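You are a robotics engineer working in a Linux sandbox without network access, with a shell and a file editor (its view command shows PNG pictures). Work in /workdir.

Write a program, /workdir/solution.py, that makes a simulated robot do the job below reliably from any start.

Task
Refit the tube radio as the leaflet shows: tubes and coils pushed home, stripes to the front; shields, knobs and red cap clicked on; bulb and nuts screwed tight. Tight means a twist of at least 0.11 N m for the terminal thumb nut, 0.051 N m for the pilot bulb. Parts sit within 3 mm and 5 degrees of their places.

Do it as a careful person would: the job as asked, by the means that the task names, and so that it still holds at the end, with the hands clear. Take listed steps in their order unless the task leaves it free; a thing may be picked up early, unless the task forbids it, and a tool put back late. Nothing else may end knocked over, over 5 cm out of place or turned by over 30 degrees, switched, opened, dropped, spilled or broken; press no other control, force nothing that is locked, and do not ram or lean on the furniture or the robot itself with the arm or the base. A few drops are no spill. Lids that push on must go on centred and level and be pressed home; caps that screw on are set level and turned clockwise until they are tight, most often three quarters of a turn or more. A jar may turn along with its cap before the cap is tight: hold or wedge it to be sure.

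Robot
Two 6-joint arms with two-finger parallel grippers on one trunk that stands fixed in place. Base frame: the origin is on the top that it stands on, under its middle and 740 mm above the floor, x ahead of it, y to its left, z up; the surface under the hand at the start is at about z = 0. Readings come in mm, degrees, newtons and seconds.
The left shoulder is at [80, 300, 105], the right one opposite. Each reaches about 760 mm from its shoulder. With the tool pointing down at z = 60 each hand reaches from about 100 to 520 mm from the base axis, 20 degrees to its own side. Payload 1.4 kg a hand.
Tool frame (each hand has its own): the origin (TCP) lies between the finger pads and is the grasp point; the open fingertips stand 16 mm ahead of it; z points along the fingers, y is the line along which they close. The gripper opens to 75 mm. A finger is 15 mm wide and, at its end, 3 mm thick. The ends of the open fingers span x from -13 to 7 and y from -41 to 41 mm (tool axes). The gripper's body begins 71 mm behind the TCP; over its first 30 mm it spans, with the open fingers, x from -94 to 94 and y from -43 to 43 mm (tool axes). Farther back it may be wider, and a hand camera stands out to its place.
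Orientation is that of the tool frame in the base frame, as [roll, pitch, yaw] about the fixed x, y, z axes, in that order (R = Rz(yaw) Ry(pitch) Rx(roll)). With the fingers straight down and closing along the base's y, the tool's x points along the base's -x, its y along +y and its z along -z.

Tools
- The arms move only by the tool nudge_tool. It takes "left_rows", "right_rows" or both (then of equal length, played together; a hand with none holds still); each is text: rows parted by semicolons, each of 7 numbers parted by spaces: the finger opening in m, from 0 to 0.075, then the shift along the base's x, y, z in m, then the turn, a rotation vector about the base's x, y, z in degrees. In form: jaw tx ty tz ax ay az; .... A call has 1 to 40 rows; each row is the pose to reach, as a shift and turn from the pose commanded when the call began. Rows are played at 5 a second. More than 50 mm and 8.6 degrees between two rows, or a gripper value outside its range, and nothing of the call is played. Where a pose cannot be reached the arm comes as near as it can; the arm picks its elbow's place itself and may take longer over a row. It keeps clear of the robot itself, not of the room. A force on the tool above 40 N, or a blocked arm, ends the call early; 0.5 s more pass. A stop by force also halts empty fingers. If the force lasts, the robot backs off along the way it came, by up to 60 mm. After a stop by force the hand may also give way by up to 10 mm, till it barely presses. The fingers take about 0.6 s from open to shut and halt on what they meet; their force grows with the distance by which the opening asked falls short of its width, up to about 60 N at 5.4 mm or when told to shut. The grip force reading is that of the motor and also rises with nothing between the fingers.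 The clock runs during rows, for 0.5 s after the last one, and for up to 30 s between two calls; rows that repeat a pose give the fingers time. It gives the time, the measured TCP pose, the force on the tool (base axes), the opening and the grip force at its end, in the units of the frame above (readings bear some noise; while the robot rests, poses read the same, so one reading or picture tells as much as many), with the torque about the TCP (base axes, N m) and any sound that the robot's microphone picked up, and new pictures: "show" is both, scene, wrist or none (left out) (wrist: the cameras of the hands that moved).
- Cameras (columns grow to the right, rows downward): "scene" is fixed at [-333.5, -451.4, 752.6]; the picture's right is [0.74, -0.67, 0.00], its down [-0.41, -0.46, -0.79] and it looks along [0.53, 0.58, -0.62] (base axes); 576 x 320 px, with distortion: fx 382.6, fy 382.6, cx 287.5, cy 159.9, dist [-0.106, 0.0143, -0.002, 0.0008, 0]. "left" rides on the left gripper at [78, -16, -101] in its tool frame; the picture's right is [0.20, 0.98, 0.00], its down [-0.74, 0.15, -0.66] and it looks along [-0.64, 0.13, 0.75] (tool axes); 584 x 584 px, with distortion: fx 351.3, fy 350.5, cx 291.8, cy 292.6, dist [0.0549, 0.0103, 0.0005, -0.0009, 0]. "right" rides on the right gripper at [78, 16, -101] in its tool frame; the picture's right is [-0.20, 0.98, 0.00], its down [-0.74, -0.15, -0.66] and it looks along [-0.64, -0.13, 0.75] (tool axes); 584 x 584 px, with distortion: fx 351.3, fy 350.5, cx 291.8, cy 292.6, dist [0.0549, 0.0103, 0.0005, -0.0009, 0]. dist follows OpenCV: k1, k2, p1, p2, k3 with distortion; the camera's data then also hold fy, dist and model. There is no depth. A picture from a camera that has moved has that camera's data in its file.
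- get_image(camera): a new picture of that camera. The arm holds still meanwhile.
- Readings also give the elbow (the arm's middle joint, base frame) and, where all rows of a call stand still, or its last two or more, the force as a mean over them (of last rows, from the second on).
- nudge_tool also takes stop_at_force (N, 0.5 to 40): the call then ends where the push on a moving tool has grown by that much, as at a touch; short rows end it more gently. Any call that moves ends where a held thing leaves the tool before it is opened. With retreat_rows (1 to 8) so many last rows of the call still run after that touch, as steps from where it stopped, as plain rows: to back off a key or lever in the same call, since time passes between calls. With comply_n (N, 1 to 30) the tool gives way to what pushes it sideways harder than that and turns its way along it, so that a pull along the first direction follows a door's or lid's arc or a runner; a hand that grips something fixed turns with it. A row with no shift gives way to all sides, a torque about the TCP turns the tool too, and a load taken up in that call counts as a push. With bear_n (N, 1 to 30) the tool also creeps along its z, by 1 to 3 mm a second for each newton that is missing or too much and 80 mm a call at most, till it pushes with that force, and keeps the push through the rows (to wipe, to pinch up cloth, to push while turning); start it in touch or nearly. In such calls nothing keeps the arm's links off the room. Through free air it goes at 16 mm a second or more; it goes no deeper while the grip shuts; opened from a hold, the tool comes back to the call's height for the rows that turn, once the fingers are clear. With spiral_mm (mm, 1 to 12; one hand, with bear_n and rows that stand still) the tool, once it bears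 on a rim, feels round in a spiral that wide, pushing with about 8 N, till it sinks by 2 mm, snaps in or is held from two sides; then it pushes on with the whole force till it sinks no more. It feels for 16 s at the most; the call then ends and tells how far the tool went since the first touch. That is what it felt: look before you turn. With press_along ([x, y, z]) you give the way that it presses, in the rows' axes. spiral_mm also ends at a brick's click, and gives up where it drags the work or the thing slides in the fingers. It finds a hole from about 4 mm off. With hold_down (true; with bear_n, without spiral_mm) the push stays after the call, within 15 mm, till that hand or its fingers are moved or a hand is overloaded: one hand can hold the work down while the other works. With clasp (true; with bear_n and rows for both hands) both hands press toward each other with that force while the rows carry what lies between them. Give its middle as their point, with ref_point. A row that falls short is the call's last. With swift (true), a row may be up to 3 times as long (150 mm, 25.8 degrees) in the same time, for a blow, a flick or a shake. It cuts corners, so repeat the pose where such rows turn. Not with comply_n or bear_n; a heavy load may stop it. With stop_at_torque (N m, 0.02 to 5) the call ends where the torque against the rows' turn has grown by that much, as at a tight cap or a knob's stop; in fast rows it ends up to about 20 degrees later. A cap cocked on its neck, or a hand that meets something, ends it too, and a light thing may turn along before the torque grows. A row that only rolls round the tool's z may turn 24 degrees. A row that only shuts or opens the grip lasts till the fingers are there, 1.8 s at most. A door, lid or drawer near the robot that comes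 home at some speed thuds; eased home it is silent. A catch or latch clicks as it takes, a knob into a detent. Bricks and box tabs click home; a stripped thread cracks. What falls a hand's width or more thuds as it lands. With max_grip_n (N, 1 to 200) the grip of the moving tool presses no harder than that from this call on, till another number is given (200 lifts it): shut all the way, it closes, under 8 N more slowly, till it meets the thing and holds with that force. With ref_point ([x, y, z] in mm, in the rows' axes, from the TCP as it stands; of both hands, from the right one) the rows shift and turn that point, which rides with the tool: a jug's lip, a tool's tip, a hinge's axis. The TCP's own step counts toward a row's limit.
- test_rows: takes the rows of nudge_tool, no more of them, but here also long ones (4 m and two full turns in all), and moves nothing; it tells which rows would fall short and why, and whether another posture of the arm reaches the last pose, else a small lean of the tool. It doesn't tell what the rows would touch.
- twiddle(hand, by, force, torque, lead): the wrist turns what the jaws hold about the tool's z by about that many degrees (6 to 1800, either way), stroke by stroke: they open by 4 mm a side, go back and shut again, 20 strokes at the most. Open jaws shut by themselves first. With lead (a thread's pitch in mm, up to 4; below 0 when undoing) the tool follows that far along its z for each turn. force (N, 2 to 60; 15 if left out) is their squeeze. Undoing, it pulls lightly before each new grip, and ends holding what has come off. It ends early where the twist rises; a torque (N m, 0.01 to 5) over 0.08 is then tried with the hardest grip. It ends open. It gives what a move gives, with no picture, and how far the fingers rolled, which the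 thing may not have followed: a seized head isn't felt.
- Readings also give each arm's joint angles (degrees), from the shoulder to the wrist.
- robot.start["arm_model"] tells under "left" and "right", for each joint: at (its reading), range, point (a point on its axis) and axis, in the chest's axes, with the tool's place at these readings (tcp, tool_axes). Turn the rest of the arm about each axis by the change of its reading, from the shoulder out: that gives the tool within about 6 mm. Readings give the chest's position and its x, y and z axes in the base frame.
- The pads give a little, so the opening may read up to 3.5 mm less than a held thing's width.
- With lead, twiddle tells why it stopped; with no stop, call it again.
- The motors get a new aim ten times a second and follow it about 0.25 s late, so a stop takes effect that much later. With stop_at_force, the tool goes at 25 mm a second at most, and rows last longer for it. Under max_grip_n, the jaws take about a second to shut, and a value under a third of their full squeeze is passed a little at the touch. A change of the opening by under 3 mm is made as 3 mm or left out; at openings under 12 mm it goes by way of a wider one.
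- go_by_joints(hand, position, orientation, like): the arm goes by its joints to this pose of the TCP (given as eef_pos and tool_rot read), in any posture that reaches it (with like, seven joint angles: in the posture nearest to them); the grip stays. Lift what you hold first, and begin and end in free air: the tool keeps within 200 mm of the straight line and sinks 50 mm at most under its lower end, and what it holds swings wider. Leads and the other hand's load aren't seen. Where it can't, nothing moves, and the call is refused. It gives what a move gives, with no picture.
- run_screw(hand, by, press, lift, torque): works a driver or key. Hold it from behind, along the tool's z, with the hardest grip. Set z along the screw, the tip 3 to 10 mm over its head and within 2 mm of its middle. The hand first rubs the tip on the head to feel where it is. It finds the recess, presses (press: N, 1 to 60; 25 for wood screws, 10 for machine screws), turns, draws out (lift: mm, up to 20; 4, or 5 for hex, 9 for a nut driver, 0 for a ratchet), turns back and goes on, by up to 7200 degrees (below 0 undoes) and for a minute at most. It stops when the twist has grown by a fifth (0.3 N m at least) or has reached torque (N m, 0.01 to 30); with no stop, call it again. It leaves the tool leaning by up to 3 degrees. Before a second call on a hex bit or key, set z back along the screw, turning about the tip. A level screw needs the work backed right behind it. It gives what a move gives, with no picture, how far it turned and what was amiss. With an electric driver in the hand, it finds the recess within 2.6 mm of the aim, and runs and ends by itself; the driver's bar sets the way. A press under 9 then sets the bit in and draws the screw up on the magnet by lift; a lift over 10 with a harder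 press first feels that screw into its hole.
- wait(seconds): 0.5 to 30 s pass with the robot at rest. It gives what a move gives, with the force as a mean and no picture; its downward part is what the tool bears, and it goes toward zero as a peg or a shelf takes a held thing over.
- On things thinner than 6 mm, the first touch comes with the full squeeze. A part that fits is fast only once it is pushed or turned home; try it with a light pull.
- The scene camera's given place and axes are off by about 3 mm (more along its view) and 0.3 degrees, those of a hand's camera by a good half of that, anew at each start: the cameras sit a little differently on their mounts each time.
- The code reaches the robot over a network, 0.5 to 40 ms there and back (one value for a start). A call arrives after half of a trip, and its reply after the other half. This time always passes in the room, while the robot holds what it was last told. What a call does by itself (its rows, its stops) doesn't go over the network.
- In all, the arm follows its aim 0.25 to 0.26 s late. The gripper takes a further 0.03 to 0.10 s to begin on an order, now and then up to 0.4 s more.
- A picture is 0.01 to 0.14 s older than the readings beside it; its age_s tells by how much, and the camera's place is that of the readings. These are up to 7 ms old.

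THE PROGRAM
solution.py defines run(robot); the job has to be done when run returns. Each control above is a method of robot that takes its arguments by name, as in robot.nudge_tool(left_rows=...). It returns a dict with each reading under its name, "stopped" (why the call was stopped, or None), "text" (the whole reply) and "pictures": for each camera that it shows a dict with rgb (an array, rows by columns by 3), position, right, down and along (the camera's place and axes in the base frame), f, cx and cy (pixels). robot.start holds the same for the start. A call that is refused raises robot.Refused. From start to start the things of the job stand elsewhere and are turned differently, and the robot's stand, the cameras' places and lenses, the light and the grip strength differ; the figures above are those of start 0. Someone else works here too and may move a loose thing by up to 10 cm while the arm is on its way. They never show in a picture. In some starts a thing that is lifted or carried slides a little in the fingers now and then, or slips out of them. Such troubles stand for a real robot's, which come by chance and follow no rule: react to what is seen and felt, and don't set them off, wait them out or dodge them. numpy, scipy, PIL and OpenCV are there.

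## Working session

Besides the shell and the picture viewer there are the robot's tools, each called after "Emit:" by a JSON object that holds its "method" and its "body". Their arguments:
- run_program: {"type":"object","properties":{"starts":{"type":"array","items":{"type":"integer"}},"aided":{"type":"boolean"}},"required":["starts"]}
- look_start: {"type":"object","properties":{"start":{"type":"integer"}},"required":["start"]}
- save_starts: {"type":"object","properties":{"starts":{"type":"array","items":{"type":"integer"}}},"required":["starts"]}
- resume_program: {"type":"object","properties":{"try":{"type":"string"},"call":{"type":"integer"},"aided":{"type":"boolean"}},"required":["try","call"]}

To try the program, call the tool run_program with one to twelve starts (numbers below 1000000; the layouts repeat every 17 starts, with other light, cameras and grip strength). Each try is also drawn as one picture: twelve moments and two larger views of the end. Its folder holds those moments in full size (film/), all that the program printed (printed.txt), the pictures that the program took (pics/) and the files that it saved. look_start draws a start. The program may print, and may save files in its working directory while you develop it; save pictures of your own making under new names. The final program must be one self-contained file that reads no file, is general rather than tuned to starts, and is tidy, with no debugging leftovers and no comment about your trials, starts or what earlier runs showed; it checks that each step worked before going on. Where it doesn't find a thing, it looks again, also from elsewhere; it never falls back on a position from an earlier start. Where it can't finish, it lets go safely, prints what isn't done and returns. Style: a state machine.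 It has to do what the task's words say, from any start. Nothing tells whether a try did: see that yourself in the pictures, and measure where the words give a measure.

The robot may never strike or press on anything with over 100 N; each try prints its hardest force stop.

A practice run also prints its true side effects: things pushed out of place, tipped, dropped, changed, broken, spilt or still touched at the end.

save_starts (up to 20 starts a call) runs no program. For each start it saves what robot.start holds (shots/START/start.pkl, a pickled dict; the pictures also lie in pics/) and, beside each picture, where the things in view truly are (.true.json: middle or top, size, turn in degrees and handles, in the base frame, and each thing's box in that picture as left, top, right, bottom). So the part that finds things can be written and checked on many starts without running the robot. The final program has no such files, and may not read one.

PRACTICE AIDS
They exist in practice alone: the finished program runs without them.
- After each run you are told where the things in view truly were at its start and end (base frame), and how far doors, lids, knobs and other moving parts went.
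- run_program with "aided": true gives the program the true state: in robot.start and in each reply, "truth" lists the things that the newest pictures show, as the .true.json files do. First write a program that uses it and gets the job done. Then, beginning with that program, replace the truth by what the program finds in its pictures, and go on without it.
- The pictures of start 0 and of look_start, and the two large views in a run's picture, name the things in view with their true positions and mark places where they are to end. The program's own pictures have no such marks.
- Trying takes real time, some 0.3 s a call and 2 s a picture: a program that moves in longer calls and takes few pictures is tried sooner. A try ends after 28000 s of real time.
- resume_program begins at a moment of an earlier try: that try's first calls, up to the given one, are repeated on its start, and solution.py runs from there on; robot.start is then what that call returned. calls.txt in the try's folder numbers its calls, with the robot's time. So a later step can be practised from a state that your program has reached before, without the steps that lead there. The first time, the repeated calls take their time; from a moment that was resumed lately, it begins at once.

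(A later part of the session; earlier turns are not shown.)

```bash
cd /workdir; cat src/90_job.py
```

```text
# ------------------------------------------------------------------------- the state machine

State = Enum('State', 'SURVEY CHOOSE SEARCH INSPECT PLAN PICK SET_DOWN INSERT FASTEN CHECK '
                      'RECOVER FINISH DONE')


class Job:
    """Each state is a method that gives the next state; a Trouble leads to RECOVER."""
    MOST_TROUBLES, MOST_MOVES = 10, 24  # for one step

    def __init__(self, robot):
        self.bench = Bench(robot)
        self.failures = Trouble, robot.Refused, ValueError, IndexError  # the last two: a fit without data
        self.done, self.troubles, self.moves = [], Counter(), Counter()
        self.shunned, self.lost_at = [], []
        self.step = self.part = self.grip = None

    @property
    def kind(self):
        return self.step[0]

    @property
    def home(self):
        return self.bench.chassis @ pose((*self.step[1], self.kind.seat))

    def run(self):
        state = State.SURVEY
        while state is not State.DONE:
            try:
                state = getattr(self, state.name.lower())()
            except self.failures as trouble:
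                print(f'{state.name}: {trouble}.')
                self.troubles[self.step] += 1
                state = State.RECOVER if self.troubles[self.step] <= self.MOST_TROUBLES else State.FINISH

    def survey(self):
        bench = self.bench
        if bench.chassis is None:
            bench.find_radio()
        for arm in bench.arms:
            bench.calibrate(arm)
        bench.measure_table(25)
        bench.fixtures[-1] = find_leaflet(bench.views, bench.chassis) or bench.fixtures[-1]
        bench.explore()
        bench.seek(list(bench.missing()), [bench.chassis[:3, 3]], 16)
        return State.CHOOSE

    def choose(self):
        """The next step of the leaflet; where the order is free, awkward parts come last."""
        def candidates(step):
            wanted = sum(other[0] is step[0] for other in STEPS if other not in self.done)
            return [part for part in self.bench.parts if part.step is step] or self.bench.loose(step[0])[:wanted]

        groups = [[step for step in group if step not in self.done] for group in LEAFLET]
        if not any(groups):
            return State.FINISH
        self.step = min(next(filter(None, groups)),
                        key=lambda step: (self.troubles[step] // 2, any(part.lying for part in candidates(step))))
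        parts = candidates(self.step)
        if not parts:
            return State.SEARCH
        self.part = parts[self.troubles[self.step] // 2 % len(parts)]
        return State.PLAN if self.part.step else State.INSPECT

    def lose(self, place):
        """Strike the part off the list and look round its last place."""
        print(f'The {self.kind.name} is not where it was.')
        self.bench.parts = [part for part in self.bench.parts if part is not self.part]
        self.lost_at.append(place * (1, 1, 0))
        self.bench.views = []
        for side in (-1, 1):
            self.bench.look_at(self.lost_at[-1] + 20 * UP, np.array([0, 0.3 * side, 1]), (280, 330))
        self.bench.take_stock(place, 170)
        return State.SEARCH

    def search(self):
        bench, places = self.bench, self.lost_at or [self.bench.chassis[:3, 3]]
        if not bench.seek([self.kind], places, 12):
            bench.views, bench.phantoms = [], []
            bench.explore()
            if not bench.seek([self.kind], places, 20):
                self.troubles[self.step] += 4
                raise Trouble(f'the {self.kind.name} is not to be found')
        return State.CHOOSE

    def inspect(self):
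        """A part that close looks deny twice is passed over; if no other turns up, it is tried."""
        self.moves[self.step] += 1
        if self.moves[self.step] > self.MOST_MOVES:
            return State.FINISH
        losses = sum(length((place - self.part.middle)[:2]) < 15 for place in self.lost_at)
        part = self.bench.inspect(self.part, trusted=losses == 2)
        if part is None:
            self.bench.phantoms += [self.part] * bool(losses)
            return self.lose(self.part.middle)
        expected, self.part = self.part, part
        if length(part.middle - expected.middle) > 15 or abs(part.frame[:3, 2] @ expected.frame[:3, 2]) < 0.85:
            return State.INSPECT
        if self.kind.stripe:
            self.bench.seek_stripe(part)
        return State.PLAN

    def plan(self):
        self.moves[self.step] += 1
        if self.moves[self.step] > self.MOST_MOVES:
            return State.FINISH
        regrip = REGRIP + max(0, self.moves[self.step] - 6)
        move = Planner(self.bench, self.part, self.home, self.shunned, regrip).next_move()
        if move is None:
            raise Trouble(f'no hand gets at the {self.kind.name}')
        self.grip = Grip(self.bench, self.part, move)
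        return State.PICK

    def pick(self):
        grip, part = self.grip, self.part
        if not grip.approach():
            return State.PLAN
        grip.take()
        if not part.step:
            grip.lift()
            return State.INSERT if grip.move.to_socket else State.SET_DOWN
        grip.target = shifted(grip.target, (self.home - grip.target)[2, 3] * UP)
        if part.fastenings and not part.fast and grip.height > 0.6 * self.kind.gap:
            grip.insert(self.home)
        return State.FASTEN

    def set_down(self):
        self.grip.carry(self.grip.move.goal)
        self.grip.set_down()
        self.grip.release()
        self.grip = None
        return State.INSPECT

    def insert(self):
        grip, move = self.grip, self.grip.move
        grip.carry(move.goal, self.kind.rise)
        grip.insert(move.goal)
        self.part.step = self.step
        if self.kind.pins or grip.clicked or fastening_costs(grip.arm, self.kind, move.goal, move.hold) <= REGRIP:
            return State.FASTEN
        grip.ease()
        grip.release()
        return State.CHECK

    def fasten(self):
        if self.kind.twist:
            self.grip.ease()
        self.part.fast |= self.grip.screw() if self.kind.twist else self.grip.press()
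        self.part.fastenings += 1
        self.grip.release()
        return State.CHECK

    def check(self):
        """A part is done when it is fast and the pictures do not show it standing out, or when,
        after the hardest push, they show it all the way down."""
        bench, part, heights = self.bench, self.part, []
        bench.views, self.grip = [self.grip.arm.look()], None
        for side in (0, -1, 1):
            view = bench.look_at(part.middle, np.array([-1, side, 1.2]), part=part) if side else bench.views[0]
            heights += [height for height in [view and bench.gauge(part, self.home, view)] if height is not None]
            if heights and (part.fast and min(heights) < 2.5 or not part.fastenings):
                break
        pushes = 0 if self.kind.twist else min(part.fastenings, 3)
        pressed_home = pushes and heights and np.median(heights) < 0.4 + 0.6 * pushes
        if pressed_home or part.fast and (len(heights) < 2 or min(heights) < 2.5):
            part.frame = self.home
            self.done.append(self.step)
            self.shunned, self.lost_at, bench.phantoms = [], [], []
            return State.CHOOSE
        if not heights:
            bench.strays.add(self.kind)
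            return self.lose(part.middle)
        part.frame = shifted(self.home, np.median(heights) * UP)
        return State.PLAN

    def let_go(self):
        """Put a carried part back, open the hand and take it clear."""
        grip = self.grip
        if grip.holding and len(grip.arm.load) and not self.part.step:
            grip.rise(self.kind.rise * grip.move.to_socket)
            grip.carry(grip.origin)
            grip.set_down()
        grip.release()

    def recover(self):
        grip = self.grip
        if grip is None:
            return State.CHOOSE if self.step else State.SURVEY
        grip.setbacks += 1
        dropped, place = len(grip.arm.load) and (grip.setbacks > 2 or not grip.holding), grip.frame[:3, 3]
        if dropped:
            self.bench.strays.add(self.kind)
        else:
            self.shunned.append(grip.over(0))
        if grip.clicked and grip.move.to_socket and not (dropped or self.kind.twist):
            self.part.step, self.part.fast = self.step, True
        if grip.setbacks > 2:
            grip.abandon()
        self.let_go()
        if self.part.step:
            return State.CHECK
        self.grip = None
        if grip.missed and self.part.sureness < 0.42 and self.troubles[self.step] > 1:
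            self.bench.phantoms.append(self.part)
            return self.lose(self.part.middle)
        return self.lose(place) if dropped else State.CHOOSE

    def finish(self):
        if self.grip:
            with suppress(*self.failures):
                self.let_go()
            with suppress(*self.failures):
                self.grip.abandon()
        for arm in self.bench.arms:
            with suppress(*self.failures):
                self.bench.park(arm)
        left = [step[0].name for step in STEPS if step not in self.done]
        print('Not done: ' + ', '.join(left) + '.' if left else 'The radio is refitted.')
        return State.DONE


def run(robot):
    Job(robot).run()
```

```bash
cd /workdir; cat src/30_things.py src/44_finding.py
```

```text
# ------------------------------------------------------------------------------------- parts
# A part's frame has z along its axis, the origin in the foot of its body and the stripe at -x.
# On a mirroring face, marked 'any', edges count whatever colour they show.
# The chassis' frame has its origin in the middle of the top plate and its front at -x.

@dataclass(eq=False)
class Kind:
    name: str
    outline: tuple       # (radius, height, colours up to the next corner), from the foot up
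    grips: tuple = ()    # (height on the part, how far that point is ahead of the TCP)
    seat: float = 0.0    # height of its foot over the plate when it is home
    entry: float = 0.0   # ... when it first meets its socket
    clear: float = 0.0   # ... when it passes over all that it encloses
    stripe: tuple = ()   # (colour, top); it is 4 mm wide and begins at the foot
    pins: float = 0.0    # their length
    glass: tuple = ()    # (radius, height) of a clear envelope
    post: float = 0.0    # radius of what stands on the plate to take it
    twist: float = 0.0   # N m that count as tight
    crease: float = -1.0  # height of a blunt corner that shows as an edge
    side_grips: tuple = ()  # more heights at which it can be taken from the side
    when_lying: 'Kind' = None  # its looks then, if they differ

    def __post_init__(self):
        self.corners = np.array([corner[:2] for corner in self.outline], float)
        self.colours = np.array([bits(corner[2]) for corner in self.outline[:-1]])
        self.sides = np.diff(self.corners, axis=0)
        self.normals = unit(self.sides)[:, ::-1] * (1, -1)
        self.hull = np.array([*self.corners, *self.glass, (10 * (self.pins > 0), -self.pins)])
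        self.radius, self.height = self.hull.max(0)
        self.middle, self.length = UP * (self.height - self.pins) / 2, self.height + self.pins
        self.opening, self.rise = 2 * self.radius + 12, max(0, self.clear - 35)
        self.gap, self.squat = self.entry - self.seat, self.height < 2 * self.radius
        lying = min((self.resting(tilt) for tilt in np.arange(75, 105, 0.5)),
                    key=lambda frame: placed(frame, self.middle)[2] + 3 * abs(frame[2, 2]))
        self.rests = self.resting(0), lying, self.resting(180)
        at, side = (np.repeat(column, 9, 0) for column in self.spread(self.radius / 5 + self.height / 25))
        angle = np.arange(len(side)) * 41.7
        colours = self.colours[side] & ~bits('any')
        weights = at[:, 0] / np.sqrt((colours[:, None] == colours) @ at[:, 0])
        self.skin = only((ring(*at.T, angle), ring(*self.normals[side].T, angle), colours, weights), colours > 0)

    def looks(self, frame):
        return self.when_lying if self.when_lying and abs(frame[2, 2]) < 0.5 else self

    def resting(self, tilt):
        """Its frame when it rests at this tilt with its middle over the origin."""
        frame = pose(axes=rot(1, tilt)) @ pose(-self.middle)
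        return shifted(frame, -self.extent(frame)[0] * UP)

    def extent(self, frame):
        """The heights of its lowest and highest point."""
        heights = frame[2, 3] + self.hull[:, 1] * frame[2, 2]
        radii = self.hull[:, 0] * length(frame[2, :2])
        return np.min(heights - radii), np.max(heights + radii)

    def spheres(self):
        size = min(self.radius, self.height / 2)
        heights = np.linspace(size - self.pins, self.height - size, int(self.height / size) + 1)
        return np.array([(0, 0, height, self.radius + 1) for height in heights])

    def spread(self, spacing):
        """Points spread evenly along the outline, with the side that each lies on."""
        ends = np.r_[0, np.cumsum(length(self.sides))]
        at = np.interp(np.arange(spacing / 2, ends[-1], spacing), ends, np.arange(len(ends)))
        side = at.astype(int)
        return self.corners[side] + self.sides[side] * (at % 1)[:, None], side

    def showing(self, points, eye):
        """Which points the part does not hide: their rays meet none of its cones."""
        points, rays = points[:, None], unit(eye - points)[:, None]
        across, up = self.normals[:, 0] ** 2, self.normals[:, 1]
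        level = np.sum(self.normals * self.corners[:-1], 1) - up * points[..., 2]
        a = across * length(rays[..., :2]) ** 2 - (up * rays[..., 2]) ** 2 + 1e-12
        b = across * np.sum((points * rays)[..., :2], -1) + level * up * rays[..., 2]
        c = across * length(points[..., :2]) ** 2 - level ** 2
        steps = (np.multiply.outer((-1, 1), np.sqrt(np.maximum(b * b - a * c, 0))) - b) / a
        hits = points + steps[..., None] * rays
        hits = np.stack([length(hits[..., :2]), hits[..., 2]], -1) - self.corners[:-1]
        along = np.sum(hits * self.sides, -1) / length(self.sides) ** 2
        met = (np.abs(np.sum(hits * self.normals, -1)) < 0.01) & (np.abs(along - 0.5) < 0.5)
        return ~(met & (steps > 0.5)).any((0, 2))

    def contour(self, eye, spacing=1.5):
        """Its silhouette and the plain edges within it, as seen from the eye."""
        at, side = self.spread(spacing)
        normal = self.normals[side]
        cosine = np.sum(normal * (at - (0, eye[2])), 1) / (normal[:, 0] * length(eye[:2]) + 1e-9)
        at, side, normal, cosine = only((at, side, normal, cosine), np.abs(cosine) < 0.9)
        contours = [(ring(*at.T, angle), ring(*self.sides[side].T, angle), ring(*normal.T, angle),
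                     self.colours[side], np.full(len(side), bits('any')))
                    for angle in heading(eye) + np.outer((-1, 1), np.degrees(np.arccos(cosine)))]
        counts = (2 * np.pi * self.corners[1:-1, 0] / spacing).astype(int)
        above = np.repeat(np.arange(len(counts)), counts) + 1
        angle = np.concatenate([np.linspace(0, 360, count, endpoint=False) for count in counts])
        points, tangents = ring(*self.corners[above].T, angle), ring(1, 0, angle + 90)
        lower, upper = (ring(*self.normals[side].T, angle) for side in (above - 1, above))
        slants = [np.sum(normal * unit(eye - points), 1) for normal in (lower, upper)]
        first, second = self.colours[above - 1], self.colours[above]
        anything = np.full(len(above), bits('any'))
        contours.append(only((points, tangents, lower + upper, np.where(slants[0] > 0, first, second), anything),
                             slants[0] * slants[1] < 0))
        plain = (first & second == 0) | (np.sum(lower * upper, 1) < 0.4) | (self.corners[above, 1] == self.crease)
        contours.append(only((points, tangents, ring(*self.sides[above].T, angle), first,
                              np.where(second, second, anything)), plain & (np.minimum(*slants) > 0.2)))
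        contour = joined(contours)
        return only(contour, (contour[3] > 0) & self.showing(contour[0], eye))


def coil(colour, stripe):
    wound = colour + ' copper'
    outline = ((0, 0, colour), (15.6, 0, colour), (16, 15, wound), (16.4, 17, wound),
               (16.4, 45, colour), (16, 52, ''), (18, 52, colour), (18, 56, colour),
               (13, 56, colour), (13, 52, colour), (0, 52))
    with_pins = ((0, -14, ''), (8.5, -14, 'grey dark pale brown wood'), (8.5, 0, colour), *outline[1:])
    return Kind(colour + ' coil', outline, ((48, 0), (50, 8)), 0, 14, 14, (stripe, 13), 14,
                side_grips=(8, 28), when_lying=Kind('lying coil', with_pins))


def knob(name, colour, skirt, inlay):
    outline = ((0, 0, ''), (3.3, 0, colour), (skirt, 0, colour), (skirt, 2.5, colour),
               (skirt - 1, 3.5, colour), (skirt - 1.7, 18, colour), (skirt - 2.5, 19.4, colour + ' wood grey'),
               (inlay, 19.4, 'brass'), (inlay - 0.5, 20, 'brass'), (0, 20.1))
    return Kind(name, outline, ((12, 9), (14, 11)), 3, 16, 16, post=5)


def tube(name, colour, stripe, base, mica, silver, glass, *grips):
    """mica: the discs' radius and heights; silver: the corners of the mirrored top."""
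    disc, low, high = mica
    outline = ((0, 0, colour), (base, 0, colour), (base, 23, ''), (4, 24, ''), (4, low, ''),
               (disc, low, ''), (disc / 2, low + 0.5, ''), (disc / 2, high - 0.5, ''),
               (disc, high, 'grey'), (0, high, ''), (0, silver[0][1], ''),
               *((*corner, 'grey') for corner in silver))
    return Kind(name, outline, grips, 0, 14, 14, (stripe, 21), 14, glass, side_grips=(14, grips[0][0] - 14))


LIGHT = 'pale grey'
NUT = Kind('thumb nut', ((2.8, 7, ''), (2.8, 0, 'brass'), (8, 0, 'brass'), (8, 3, 'brass'),
                         (11, 4.6, 'brass'), (10.8, 14, 'brass'), (2.8, 14, ''), (2.8, 7)),
           ((9, 10), (10, 12)), 6, 19, 19, post=7, twist=0.11, crease=3)
BULB = Kind('pilot bulb', ((0, 0, 'brass'), (2.5, 0, 'brass'), (4.2, 2, 'brass'), (4.2, 10, 'brass'),
                           (5.8, 10, 'brass'), (6, 12, 'pale'), (7.5, 15, 'pale'),
                           (7.5, 24, 'pale'), (5.5, 28.5, 'pale'), (0, 30)),
            ((20, 9), (21, 14)), 2, 12, 12, post=10.5, twist=0.051)
CAP = Kind('red cap', ((0, 12, ''), (11, 12, ''), (11, 0, ''), (13.5, 0, 'grey any'), (13.3, 12, 'red'),
                       (12.7, 29, 'red'), (10.5, 36, 'red'), (0, 39)),
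           ((22, 6), (23, 11)), 0, 12, 33, crease=36, side_grips=(8,))
# The upright faces of a shield mirror what it rests on.
LYING_SHIELD = Kind('lying shield', ((0, 0, 'dark grey'), (19.7, 0, 'grey'), (19.5, 77, 'grey table'),
                                     (16.5, 82, 'table wood'), (6.8, 82, 'dark grey'), (0, 82)), crease=82)
SHIELD = Kind('tube shield', ((0, 0, 'dark grey'), (19.7, 0, 'any'), (19.5, 77, 'grey table any'),
                              (16.5, 82, 'grey pale brown'), (6.8, 82, 'dark table'), (0, 82)),
              ((62, 2), (64, 9), (42, 4)), 0, 7, 75, post=18, side_grips=(10, 26, 72),
              crease=82, when_lying=LYING_SHIELD)
SMALL_KNOB = knob('small knob', 'brown', 13.3, 6.3)
LARGE_KNOB = knob('large knob', 'dark', 19.3, 9.7)
RED_COIL, YELLOW_COIL, BLUE_COIL = coil('red', LIGHT), coil('yellow', 'dark'), coil('blue', LIGHT)
SLIM_TUBE = tube('slim tube', 'dark', LIGHT, 14, (10, 30, 57), ((11.5, 67), (7, 72.5), (0, 74)),
                 ((13.5, 60),), (52, 0), (46, 6))
POWER_TUBE = tube('power tube', 'brown', LIGHT, 16, (13.5, 36, 75), ((13, 89), (8, 96), (0, 97)),
                  ((20, 58), (18, 68), (12.5, 88)), (60, 0))
RECTIFIER = tube('rectifier tube', LIGHT, 'red', 16, (15.5, 37, 78), ((12.5, 94.5), (6, 99.5), (0, 100)),
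                 ((22, 62), (23, 74), (20, 87)), (74, 0))
MAST_FOOT = Kind('foot of the mast', ((0, 0, ''), (50, 0, 'grey dark'), (50, 50, 'grey dark'), (0, 50)))

PLATE_HEIGHT, HOLDER_HEIGHT = 50.0, 20.0
# The leaflet's steps in their order, with each part's place on the plate.
LEAFLET = (((NUT, (-70, 152)), (NUT, (-70, 102))),
           ((BULB, (-70, -148)),),
           ((CAP, (-70, -148)),),
           ((LARGE_KNOB, (-70, -24)), (SMALL_KNOB, (-70, 42)), (SMALL_KNOB, (-70, -88))),
           ((BLUE_COIL, (-4, -140)), (YELLOW_COIL, (-4, 0)), (RED_COIL, (-4, 140))),
           ((SLIM_TUBE, (-4, -70)), (SLIM_TUBE, (-4, 70))),
           ((SHIELD, (-4, 70)), (SHIELD, (-4, -70))),
           ((RECTIFIER, (64, -25)),),
           ((POWER_TUBE, (64, 55)), (POWER_TUBE, (64, 130))))
STEPS = sum(LEAFLET, ())


@dataclass(eq=False)
class Part:
    kind: Kind
    frame: np.ndarray
    sureness: float
    stripe_seen: bool = False
    step: tuple = None   # the step in whose place it sits, loosely or fitted
    fastenings: int = 0  # how often it was pressed or screwed there
    fast: bool = False   # whether it clicked or got tight

    @property
    def lying(self):
        return abs(self.frame[2, 2]) < 0.7

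    @property
    def middle(self):
        return placed(self.frame, self.kind.middle)

    def block(self):
        return column(self.frame, self.kind.radius, -self.kind.pins, self.kind.height)

    def overlaps(self, other):
        return clearance(moved_spheres(self.frame, self.kind.spheres() * (1, 1, 1, 0.5)), [other.block()]) < 0
# ------------------------------------------------------------------ finding things in pictures

def on_table(shift, turn, height=0.0, tilt=0.0):
    """The spread of a thing that rests on something level."""
    spread = np.diag([shift, shift, height, tilt, tilt, turn])
    return spread[:, spread.any(0)]


def spotted(frames, points):
    """The same points in each of many frames."""
    return points @ np.swapaxes(frames[:, :3, :3], 1, 2) + frames[:, None, :3, 3]


def find_leaflet(views, chassis):
    """The block taken by the sheet that leans back behind the chassis; None if it does not show."""
    def sheet(y, up):
        return np.stack(np.broadcast_arrays(0.45 * up, y, 0.89 * up), -1).reshape(-1, 3)

    along, up, ends = np.linspace(-195, 195, 9), np.arange(15, 150, 25), np.array([[-1], [1]])
    paper = np.r_[sheet(along, 10), sheet(ends * 200, up)]
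    table = np.r_[sheet(along, 0) - (10, 0, 0), sheet(ends * 222, up)]
    colours = np.repeat([bits(LIGHT), bits('table wood')], [len(paper), len(table)])
    behind = placed(chassis, sheet(1.5 * along, 60) + (180, 0, -PLATE_HEIGHT))
    blocks = chassis_blocks(chassis)[:2]
    views = sorted(views, key=lambda view: -view.sees(behind, blocks).sum() / length(view.eye - behind[4]))[:12]

    def score(frames):
        points = spotted(frames, np.r_[paper, table])
        return np.tanh(sum(agreement(view, points, colours) * view.sees(points, blocks) for view in views) / 3).mean(1)

    def contour(frame, view):
        edges = joined([stroke(*sheet(ends * 210, 0), -UP, LIGHT, 'table', 60)]
                       + [stroke(*sheet(y, np.array([0, 280])), (0, y, 0), LIGHT, 'any', 30) for y in (-210, 210)])
        return only(edges, in_sight(placed(frame, edges[0]), view.eye, blocks))

    frames = np.array([search(score, chassis @ pose((x, 0, -PLATE_HEIGHT)), on_table(1, 1) * (15, 70, 5), 5, 200)
                       for x in (125, 160, 195, 230)])
    scores = score(frames)
    if scores.max() < 0.3:
        return None
    frame = match_edges(views, contour, frames[np.argmax(scores)], on_table(8, 2), (10, 6, 4), 4).frame
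    return Block(frame @ pose(axes=rot(1, 26)), (-2, -213, 0), (150, 213, 300))


def colour_share(views, points, colours, far=700, blocks=()):
    """The share of the pictures in which each point has one of its colours; NaN if none shows it."""
    votes, seen = np.zeros((2, *points.shape[:-1]))
    for view in views:
        weight = np.maximum(1 - length(points - view.eye) / far, 0) ** 2
        classes = view.classes_at(view.project(points))
        if blocks:
            classes *= view.sees(points, blocks)
        votes += weight * (classes & colours > 0)
        seen += weight * (classes > 0)
    return votes / np.where(seen > 0.03, seen, np.nan)


def table_grid(walls, step, place=(0, 0), radius=np.inf):
    back, left, right, front = (wall.frame[i, 3] + sign * (wall.half[i] + 45)
                                for wall, i, sign in zip(walls, (0, 1, 1, 0), (-1, -1, 1, 1)))
    low, high = np.clip(np.add.outer((-radius, radius), place[:2]), (front, right), (back, left))
    return np.dstack(np.mgrid[low[0]:high[0] + 2 * step:step, low[1]:high[1] + 2 * step:step, :1])


def boxes_round(mask, grid, least, height):
    """A block over each patch of a mask that covers at least so many square mm."""
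    labels, count = ndimage.label(mask)
    step, blocks = grid[1, 0, 0] - grid[0, 0, 0], []
    for patch in (grid[labels == label + 1] for label in range(count)):
        if len(patch) * step ** 2 >= least:
            middle, size, turn = cv2.minAreaRect(np.float32(patch[:, :2]))
            half = (np.array(size) + step) / 2
            blocks.append(Block(pose((*middle, 0), rot(2, turn)), (*-half, 0), (*half, height)))
    return blocks


def find_holders(views, walls):
    grid = table_grid(walls, 4)
    wood = colour_share(views, grid + HOLDER_HEIGHT * UP, bits('wood')) > 0.4
    wood = ndimage.binary_closing(ndimage.binary_opening(wood), iterations=4)
    wood &= colour_share(views, grid + HOLDER_HEIGHT * UP, bits('table')) < 0.25
    return boxes_round(ndimage.binary_opening(ndimage.binary_fill_holes(wood), np.ones((2, 2))),
                       grid, 4000, HOLDER_HEIGHT)


def find_clutter(views, walls, blocks):
    """Blocks over all else that is tall and covers a good piece of the table."""
    grid = table_grid(walls, 8)
    low = colour_share(views, grid, bits('table'), 1000) < 0.45
    low[low] = gaps_at(grid[low], blocks) > 20
    tall = low.copy()
    for height, most in ((0, 0.45), (60, 0.85)):
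        tall[tall] = colour_share(views, grid[tall] + height * UP, bits('table'), 1000, blocks) < most
    broad = ndimage.binary_opening(tall, np.hypot(*np.ogrid[-3:4, -3:4]) < 3.3)
    tall = ndimage.binary_dilation(broad, iterations=6, mask=low)
    return boxes_round(ndimage.binary_dilation(tall, iterations=3), grid, 1500, 195)


def best_views(views, point, size, blocks, count=4):
    """Near pictures that show a point and its surroundings, from differing directions."""
    around = point + np.r_[ring(size, 0, np.arange(0, 360, 90)), [(0, 0, 0), (0, 0, size)]]
    views = [view for view in views if length(view.eye - point) < 560 and view.classes_at(view.project(point))]
    worth = np.array([view.sees(around, blocks).mean() ** 3 * 300 / length(view.eye - point) for view in views])
    rays, chosen = unit(np.reshape([view.eye for view in views], (-1, 3)) - point), []
    while len(chosen) < count and worth.max(initial=0) > 0.15:
        best = np.argmax(worth)
        chosen.append(views[best])
        worth *= np.minimum(angle_between(rays, rays[best]) / 35, 1)
    return chosen


def likeness(kind, frames, views):
    """From 0 to 1: how well the colours in and round each frame suit a part of this kind."""
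    points, normals, colours, weights = kind.looks(frames[-1]).skin
    points, normals = spotted(frames, points), normals @ np.swapaxes(frames[:, :3, :3], 1, 2)
    sums = np.zeros((4, len(frames)))
    for view in views:
        facing = np.sum(normals * unit(view.eye - points), -1)
        inside, outside = (view.classes_at(view.project(points + reach * normals))
                           for reach in (0, 2.5 + kind.radius / 6))
        face = weights * np.maximum(facing - 0.15, 0) * (inside > 0)
        rim = weights * np.maximum(0.4 - np.abs(facing), 0) * (outside > 0)
        apart = 0.5 * (outside & colours == 0) + 0.5 * (outside & bits('table wood') > 0)
        sums += [terms.sum(1) for terms in (face * (inside & colours > 0), face, rim * apart, rim)]
    sums[1::2] += weights.sum() * np.array([[0.01], [0.002]])
    return sums[0] / sums[1] * (0.2 + 0.8 * sums[2] / sums[3])


def match_part(kind, frame, views, spread, reaches, blocks=(), start=np.zeros(6)):
    """Fit a part by its edges; the turns of the spread and the first twist are about its middle."""
    def contour(centred, view):
        points, *rest = kind.looks(frame).contour(placed(inverse(centred), view.eye) + kind.middle)
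        points = points - kind.middle
        return only((points, *rest), in_sight(placed(centred, points), view.eye, blocks))
    match = match_edges(views, contour, frame @ pose(kind.middle), spread, reaches, start=start)
    match.frame = match.frame @ pose(-kind.middle)
    return match


def find_stripe(kind, frame, views, blocks):
    """The frame turned so that its stripe is where the pictures show or hide it, and whether
    it shows."""
    colours, top = kind.stripe
    radius, angles = kind.corners[1, 0], np.arange(180, 540)
    points = placed(frame, ring(radius, np.linspace(3, top - 2, 7)[:, None], angles))
    normals = ring(1, 0, angles) @ frame[:3, :3].T
    width = int(np.degrees(4 / radius))
    contrast, seen = np.zeros((2, 360))
    for view in views:
        facing = np.median(np.sum(normals * unit(view.eye - points), -1) * view.sees(points, blocks), 0)
        green = cv2.remap(view.rgb[..., 1], np.float32(view.project(points)), None, cv2.INTER_LINEAR)
        shade = ndimage.uniform_filter1d(np.log(green + 8.0), width // 2 | 1, mode='wrap')
        shade *= 1 if colours == LIGHT else -1
        flanks = np.maximum(np.roll(shade, width, 1), np.roll(shade, -width, 1))
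        contrast = np.maximum(contrast, np.median(shade - flanks, 0) * (facing > 0.35))
        seen += facing > 0.5
    if contrast.max() < 0.3:
        hidden = np.argmin(ndimage.gaussian_filter1d(seen, 40, mode='wrap'))
        return frame @ pose(axes=rot(2, hidden * (seen[0] > 0))), False
    frame = frame @ pose(axes=rot(2, np.argmax(contrast)))
    sides = joined([stroke((-radius, y, 1), (-radius, y, top - 1), (0, y, 0), colours, 'any', 10) for y in (-2, 2)])
    spread = np.r_[0, 0, 0, 2 * frame[:3, 2]][:, None]
    return match_edges(views[-1:], lambda *_: sides, frame, spread, (3, 2)).frame, True


def sureness(kind, frame, views, blocks):
    """From 0 to 1: how well a part in this frame suits the pictures' colours and edges."""
    edges = [match_part(kind, frame, [view], on_table(1.5, 1, 1), (4, 2), blocks).share for view in views]
    return np.sqrt(likeness(kind, frame[None], views)[0]) * np.mean(edges)


def closer_fit(kind, frame, views, blocks, shift):
    """The best frame near the given one for a part at rest."""
    back, lying = pose(-kind.middle), abs(frame[2, 2]) < 0.7
    frame = search(lambda frames: likeness(kind, frames @ back, views), frame @ pose(kind.middle),
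                   on_table(shift, 10 * lying), 3, 40) @ back
    reaches = (13, 9, 6, 3) if lying and kind.length > 50 else (6, 3)
    return match_part(kind, frame, views, on_table(3, 5 * lying), reaches, blocks).frame


def find_mast(views, frame, blocks):
    views = best_views(views, placed(frame, (40, 0, 30)), 30, blocks)
    return closer_fit(MAST_FOOT, frame, views, blocks, 8) if views else frame


def usualness(kind, frames):
    """Parts are seldom upside down, and tubes seldom lie. A nut looks much the same either way up."""
    return np.where(frames[..., 2, 2] < (0.7 if kind.glass else -0.7), 0.97 if kind is NUT else 0.7, 1)


def has_room(kind, frames, blocks):
    return clearance(moved_spheres(frames, kind.spheres()[bool(kind.pins):]), blocks) > -12


def covered_spots(views, grid, holders, height):
    """The grid laid over the table and the holders; NaN where nothing shows this high over them."""
    spots, ground = grid.astype(float), np.full(grid.shape[:2], bits('table'))
    for holder in holders:
        over = holder.distance(grid + UP) < 0
        spots[over, 2], ground[over] = HOLDER_HEIGHT, bits('table wood')
    return np.where(colour_share(views, spots + height * UP, ground)[..., None] < 0.55, spots, np.nan)


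def guesses(kinds, views, spots, blocks):
    """Rough frames of parts that rest on a grid of spots 4 mm apart."""
    covered = np.isfinite(spots[..., 0])
    covered[covered] = gaps_at(spots[covered] + 7 * UP, blocks) > 4
    depth = ndimage.distance_transform_edt(covered) * 4 * bool(kinds)
    cells = np.argwhere(depth > 5)
    for tile in np.unique(cells // 12, axis=0):
        inside = cells[(cells // 12 == tile).all(1)]
        places, depths = spots[tuple(inside.T)], depth[tuple(inside.T)]
        seeing = best_views(views, places[np.argmax(depths)] + 15 * UP, 14, blocks)
        for kind in kinds if seeing else ():
            tried = places[(inside % (1 + (kind.radius > 10)) == 0).all(1) & (depths > kind.radius / 3)]
            upright, lying, inverted = kind.rests
            sunk = tried - kind.pins * UP * (tried[:, 2:] == HOLDER_HEIGHT)
            for frames in (pose(sunk) @ upright, pose(tried)[:, None] @ [inverted, *SPINS[::3] @ lying]):
                frames = frames.reshape(-1, 4, 4)
                middles = spotted(frames, kind.middle[None])[:, 0]
                frames = frames[colour_share(seeing, middles, np.bitwise_or.reduce(kind.colours)) > 0.2]
                frames = frames[has_room(kind, frames, blocks)]
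                if len(frames):
                    scores = likeness(kind, frames, seeing) * usualness(kind, frames)
                    yield Part(kind, frames[np.argmax(scores)], scores.max())


def refined(part, views, blocks):
    """A part fitted anew to the pictures; one that is easily mistaken is tried both ways round."""
    kind, seeing = part.kind, best_views(views, part.middle, part.kind.radius, blocks)
    axis = UP if part.lying else np.array([1, 0, 0])
    for turn in (0, 180)[:bool(seeing) * (1 + (part.lying or kind.squat or kind is SHIELD))]:
        start = twisted(part.frame @ pose(kind.middle), np.r_[0, 0, 0, turn * axis]) @ pose(-kind.middle)
        found = closer_fit(kind, start, seeing, blocks, kind.radius / 4)
        judges = best_views(seeing, placed(found, kind.middle), kind.radius, blocks)
        if judges and has_room(kind, found, blocks):
            trust = usualness(kind, found) * (1 - 0.25 / len(judges) ** 2)
            yield Part(kind, found, trust * sureness(kind, found, judges, blocks))


def sightings(kinds, views, spots, blocks):
    """Likely parts of these kinds; several may claim the same place."""
    rough = sorted(guesses(kinds, views, spots, blocks), key=lambda guess: -guess.sureness)
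    for kind in kinds:
        for guess in [guess for guess in rough if guess.kind is kind and guess.sureness > 0.15][:30]:
            yield from refined(guess, views, blocks)
```

```bash
cd /workdir; cat src/80_handling.py
```

```text
# ---------------------------------------------------------------------------------- handling

class Grip:
    """One part in one hand, from the approach to the release."""

    def __init__(self, bench, part, move):
        self.bench, self.part, self.kind = bench, part, part.kind
        self.move, self.arm = move, move.arm
        self.origin = self.target = part.frame
        self.anchor = self.hold = move.hold  # anchor: as it was taken, or last slipped or touched
        self.depth_doubt = 3.0               # how far it may be off along the camera's sight
        self.missed = False                  # whether the hand did not find it
        self.setbacks = 0
        self.by_ends = abs(move.hold[2, 1]) > 0.9
        self.span = self.kind.length if self.by_ends else 2 * self.kind.radius
        self.arm.heard = ''

    @property
    def frame(self):
        """Where the held part is."""
        return self.arm.tool @ inverse(self.hold)

    @property
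    def height(self):
        return self.frame[2, 3] - self.target[2, 3]

    @property
    def holding(self):
        return self.arm.jaw == 0 and self.arm.width > 0.8 * self.kind.radius

    @property
    def clicked(self):
        return 'snap' in self.arm.heard or 'click' in self.arm.heard

    def over(self, height):
        """The tool's pose with the part this high over its target."""
        return shifted(self.target, height * UP) @ self.hold

    def hover(self, rise=0.0):
        return hovering(self.over(0), self.kind.extent(self.target)[1] + rise)

    # Picking up.

    def refit(self, spread, reaches, stripe):
        """Correct the place of the part at rest by a picture from this hand; gives its sureness."""
        part, view = self.part, self.arm.look()
        blocks = self.bench.blocks(None, part)
        match = match_part(self.kind, part.frame, [view], spread, reaches, blocks)
        part.frame = match.frame
        if stripe and self.kind.stripe and not part.step:
            self.bench.views.append(view)
            frame, shows = find_stripe(self.kind, part.frame, self.bench.views, blocks)
            if shows or not part.stripe_seen:
                part.frame, part.stripe_seen = frame, shows
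        self.origin = self.target = part.frame
        return max(sureness(self.kind, part.frame, [view], blocks), 0.38 * match.share)

    def approach(self):
        """Hover over the part; False if it lies otherwise than planned."""
        arm, planned = self.arm, self.target
        arm.jaw = self.move.opening
        self.bench.go(arm, arm.model.joints(self.hover()))
        sure = self.refit(on_table(2.5, 2 * self.part.lying, 0.6), (12, 8, 4, 2), not self.by_ends)
        if sure < (0.1 if self.part.step else 0.17):
            self.missed = True
            raise Trouble(f'the {self.kind.name} does not show under the hand')
        change = twist_between(planned, self.target)
        return length(change[:3]) < 6 and length(change[3:]) < 10

    def take(self):
        arm = self.arm
        arm.trim = np.maximum(self.hover()[2, 3] - arm.tool[2, 3], 0) * UP
        arm.settle(self.hover(-10), tries=1)
        if length(arm.settle(self.over(0))) > 3:
            raise Trouble(f'the fingers do not get round the {self.kind.name}')
        self.refit(on_table(1.5, 2 * self.part.lying, 0.5), (6, 3, 2), self.move.to_socket)
        self.close()

    def close(self):
        """Shut the fingers, which draws the part to their middle and squares it."""
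        arm = self.arm
        pinch = pose(self.hold[2, 3] * UP)
        held = inverse(arm.tool) @ self.target @ pinch
        arm.set_jaw(0, max_grip_n=200)
        if not 0.6 * self.span < arm.width < self.span + 3:
            arm.set_jaw(self.move.opening)
            self.missed = True
            raise Trouble(f'the fingers missed the {self.kind.name}')
        square = np.cross(held[:3, 2], unit(held[:3, 2] * ((0, 1, 0) if self.by_ends else (1, 0, 1))))
        square = unit(square) * np.degrees(np.arcsin(length(square)))
        self.anchor = self.hold = pinch @ inverse(twisted(held, np.r_[0, -held[1, 3], 0, square]))
        if self.part.lying:
            self.origin = self.target = self.frame
        arm.heard = ''

    def lift(self):
        self.arm.load = moved_spheres(inverse(self.hold), self.kind.spheres())
        self.arm.glide(self.over(15), 30)
        self.arm.glide(self.hover())
        self.measure(self.arm.look())

    def sight_axes(self, point):
        """The tool's axes, turned about its y till z runs from the camera to a point of the part."""
        x, _, z = placed(inverse(self.hold), point) - self.arm.model.mount()[:3, 3]
        return self.arm.tool[:3, :3] @ rot(1, np.degrees(np.arctan2(x, z)))

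    def play_in_fingers(self, slide, swing):
        """The spread of a part that may slide and swing between the pads."""
        axes = self.sight_axes(self.kind.middle)
        shifts, turns = axes * (slide, 0.5, min(slide, self.depth_doubt)), axes * (0.6, swing, 0.6)
        lever = placed(self.frame, self.kind.middle) - self.arm.tool[:3, 3]
        return np.block([[shifts, np.radians(np.cross(turns.T, lever).T)], [np.zeros((3, 3)), turns]])

    def measure(self, view):
        """Find how the part sits in the fingers."""
        kind, tool = self.kind, self.arm.tool
        if not self.holding:
            raise Trouble(f'the {kind.name} has slipped out of the fingers')
        blocks = self.bench.blocks(None, self.part)
        frame = tool @ inverse(self.anchor)
        match = match_part(kind, frame, [view], self.play_in_fingers(0.7, 1.5), (6, 4, 2), blocks)
        wide = self.play_in_fingers(4, 8)
        slipped = max((match_part(kind, frame, [view], wide, (10, 6, 3, 2), blocks, wide[:, ::2] @ slip)
                       for slip in itertools.product((-1.2, 0, 1.2), repeat=3)), key=lambda other: other.found)
        if slipped.found > 1.25 * match.found + 3 and slipped.share > match.share + 0.185:
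            match, self.anchor = slipped, inverse(slipped.frame) @ tool
        frame = match.frame
        if kind.stripe and self.move.to_socket:
            turned_frame, shows = find_stripe(kind, frame, [view], blocks)
            if shows:
                self.anchor = inverse(turned_frame) @ frame @ self.anchor
                self.origin[:] = self.origin @ inverse(frame) @ turned_frame
                frame, self.part.stripe_seen = turned_frame, True
        self.hold, self.part.frame = inverse(frame) @ tool, frame
        self.arm.load = moved_spheres(inverse(self.hold), kind.spheres())
        return match

    # Carrying and setting down.

    def carry(self, target, rise=0.0):
        arm, kind = self.arm, self.kind
        cost = access_costs(arm, (target @ self.hold)[None], kind.extent(target)[1] + rise, self.span + 12,
                            self.bench.blocks(arm, self.part), 3)
        if target is not self.origin and not np.isfinite(cost[0]):
            raise Trouble(f'the {kind.name} sits awkwardly in the fingers')
        self.target = target
        self.bench.go(arm, arm.model.joints(self.hover(rise)), self.part)

    def line_up(self, height, within=0.45):
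        return self.arm.settle(self.over(height), placed(inverse(self.hold), -self.kind.pins * UP), within)

    def set_down(self):
        self.measure(self.arm.look())
        over_holder = gaps_at(self.target[:3, 3], self.bench.holders) < 3
        self.line_up(5 + self.kind.pins * over_holder, 0.8)
        self.arm.glide(self.over(-3), 15)

    def rise(self, rise=0.0):
        """Go straight up if the hand is down at its target."""
        tool, hover = self.arm.tool, self.hover(rise)
        if length((tool - hover)[:2, 3]) < 50 and tool[2, 3] < hover[2, 3] - 3:
            self.arm.glide(self.arm.lifted((hover - tool)[2, 3]))
            self.arm.hang_free()

    def release(self):
        arm = self.arm
        if self.holding:
            with suppress(Trouble):
                arm.glide(arm.tool)
            self.part.frame = self.target
        arm.set_jaw(self.move.opening if self.target is self.origin else self.span + 12)
        arm.load = arm.load[:0]
        self.rise()

    def abandon(self):
        """Lower what is still in the hand till it rests on something, and let go."""
        if self.holding:
            lowest = self.kind.extent(self.frame)[0]
            self.arm.send(line(self.arm.aim, shifted(self.arm.aim, -lowest * UP), 40), stop_at_force=12)
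            self.target = self.frame
            self.release()

    # Fitting.

    def sight(self, home):
        """Measure the part and the plate in one picture."""
        view = self.arm.look()
        self.measure(view)
        self.target = self.bench.as_seen(view, home)

    def feel(self, reach, force):
        """Stir the part's foot on its socket in a widening spiral."""
        offsets = ring(np.linspace(0, reach, 9 * reach + 10), 0, 40 * np.arange(9 * reach + 10))
        drags = 0.12 * offsets + 0.25 * force * offsets / np.maximum(length(offsets), 1.5)[:, None]
        tool, foot = self.over(self.height - 3), placed(self.frame, -self.kind.pins * UP)
        self.arm.play([self.arm.aim_for(shifted(tool, offset), drag - force * UP, foot)
                       for offset, drag in zip(offsets, drags)])

    def push(self, force):
        self.arm.glide(self.over(self.height), 20, -force * UP, self.frame[:3, 3])

    def ease(self):
        """Take the load off, so that the arm reads true."""
        for force in (3, 1):
            self.push(force)

    def started(self, give=0.0):
        """Whether the part has sunk into its socket by more than the arm's give."""
        gap, aside = self.kind.gap, length((self.frame - self.target)[:2, 3])
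        return self.clicked or self.height < gap - max(2.8, 0.28 * gap) - give and aside < 3.5 + give

    def touched(self, missed):
        """Correct the hold by the height at which the part stands on its socket. If it has missed
        the hole, it was most likely misjudged along the camera's sight."""
        ray = self.sight_axes((0, 0, 0))[:, 2]
        way = UP + 8 * missed * ray * ray[2]
        if length((self.frame - self.target)[:2, 3]) < 6:
            shift = way * np.clip(self.kind.gap - self.height, -5, 5) / (way[2] + 0.2)
            self.anchor = self.hold = inverse(shifted(self.frame, shift)) @ self.arm.tool
            self.depth_doubt = 0.4

    def insert(self, home):
        """Get the part started in its socket; a touch beside the hole shows how high the rim is."""
        kind, arm, gap = self.kind, self.arm, self.kind.gap
        self.sight(home)
        if kind.stripe and not self.part.stripe_seen:
            raise Trouble(f'the stripe of the {kind.name} does not show')
        if self.height > kind.clear - kind.seat > gap:
            self.line_up(kind.clear - kind.seat + 5, 1)
        arm.heard, give = '', 0.05 + 1.2 * flex(arm.hand, self.over(gap), home[:3, 3])
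        attempts = [(4, 0, 0), (0, 0, 0), (0, 2, 1), (0, 3, 3), (0, 2, 5), (4, 0, 0), (0, 4, 2), (0, 3, 6), (0, 6, 4)]
        for aside, reach, weight in attempts[kind is not BULB:]:
            arm.glide(self.over(gap + 12))
            self.sight(shifted(home, (aside, 0, 0)))
            if length(self.line_up(gap + 3, 0.45 + aside / 5)) > 10:
                break
            arm.glide(self.over(gap - 4), 20)
            if reach:
                self.feel(reach, weight)
            for force in (5,) if aside else (5, 8, 11, 14):
                self.push(force)
                if self.started(0.5 + give * force):
                    return
            self.ease()
            if self.started(aside / 4):
                return
            if self.height > gap + 8:
                break
            self.touched(not aside)
        raise Trouble(f'the {kind.name} does not go into its place')

    def press(self):
        """Push harder and harder till the part clicks; whether it did."""
        for force in range(8, 37, 4):
            self.push(force)
            if self.clicked:
                break
        self.ease()
        return self.clicked

    def furthest_turn(self, way):
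        """How far the hand can turn about the part from where it is."""
        arm, turns = self.arm, way * np.arange(8, 241, 8)
        joints = arm.model.joints(self.target @ pose(axes=rot(2, turns)) @ self.hold)
        joints = joints[np.logical_and.accumulate(joint_room(joints) > 3)]
        if not len(joints):
            return 0
        free = arm.room(joints, self.bench.blocks(arm, self.part), self.kind.opening)[:, 0] > 3
        free &= ~arm.falls_short(forward(arm.hand, joints), self.kind.opening)
        return way * 8 * np.logical_and.accumulate(free).sum()

    def screw(self):
        """Turn the part clockwise, stroke by stroke; whether it got tight."""
        kind, arm, level, stops = self.kind, self.arm, self.height, 0
        height, depth = kind.grips[0]
        self.hold = pose((height + depth) * UP, rot(2, heading(-self.hold[:3, 0])) @ FINGERS_DOWN)
        least, most = self.furthest_turn(-1), self.furthest_turn(1)

        def turn():
            middle = (least + most) / 2
            return middle + wrapped(heading((self.frame @ inverse(self.target))[:3, 0]) - middle)

        def tools(turns):
            return shifted(self.target, level * UP) @ pose(axes=rot(2, turns)) @ self.hold

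        def stroke_to(end, step, force):
            turns = np.linspace(turn(), end, int(abs(end - turn()) / step) + 2)[1:]
            return [arm.aim_for(tool, -force * UP) for tool in tools(turns)]

        for _ in range(6 + 4000 // max(most - least, 60)):
            arm.set_jaw(kind.opening)
            arm.play(stroke_to(most, 18, 0), swift=True)
            arm.settle(tools(most), within=0.9, tries=3)
            seen = match_part(kind, shifted(self.target, level * UP), [arm.look()], on_table(0.3, 0, 2), (8, 4, 2))
            level = np.clip(seen.frame[2, 3] - self.target[2, 3], -0.5, kind.gap)
            arm.set_jaw(0, max_grip_n=round(4000 * kind.twist / kind.radius))
            if not self.holding:
                raise Trouble(f'the {kind.name} is no longer between the fingers')
            reason = arm.send(stroke_to(least, 4 if stops else 7, 3), stop_at_torque=1.5 * kind.twist)
            stops = stops + 1 if 'torque' in reason and most - turn() < 35 else 0
            if stops == 2:
                return True
        return False
```

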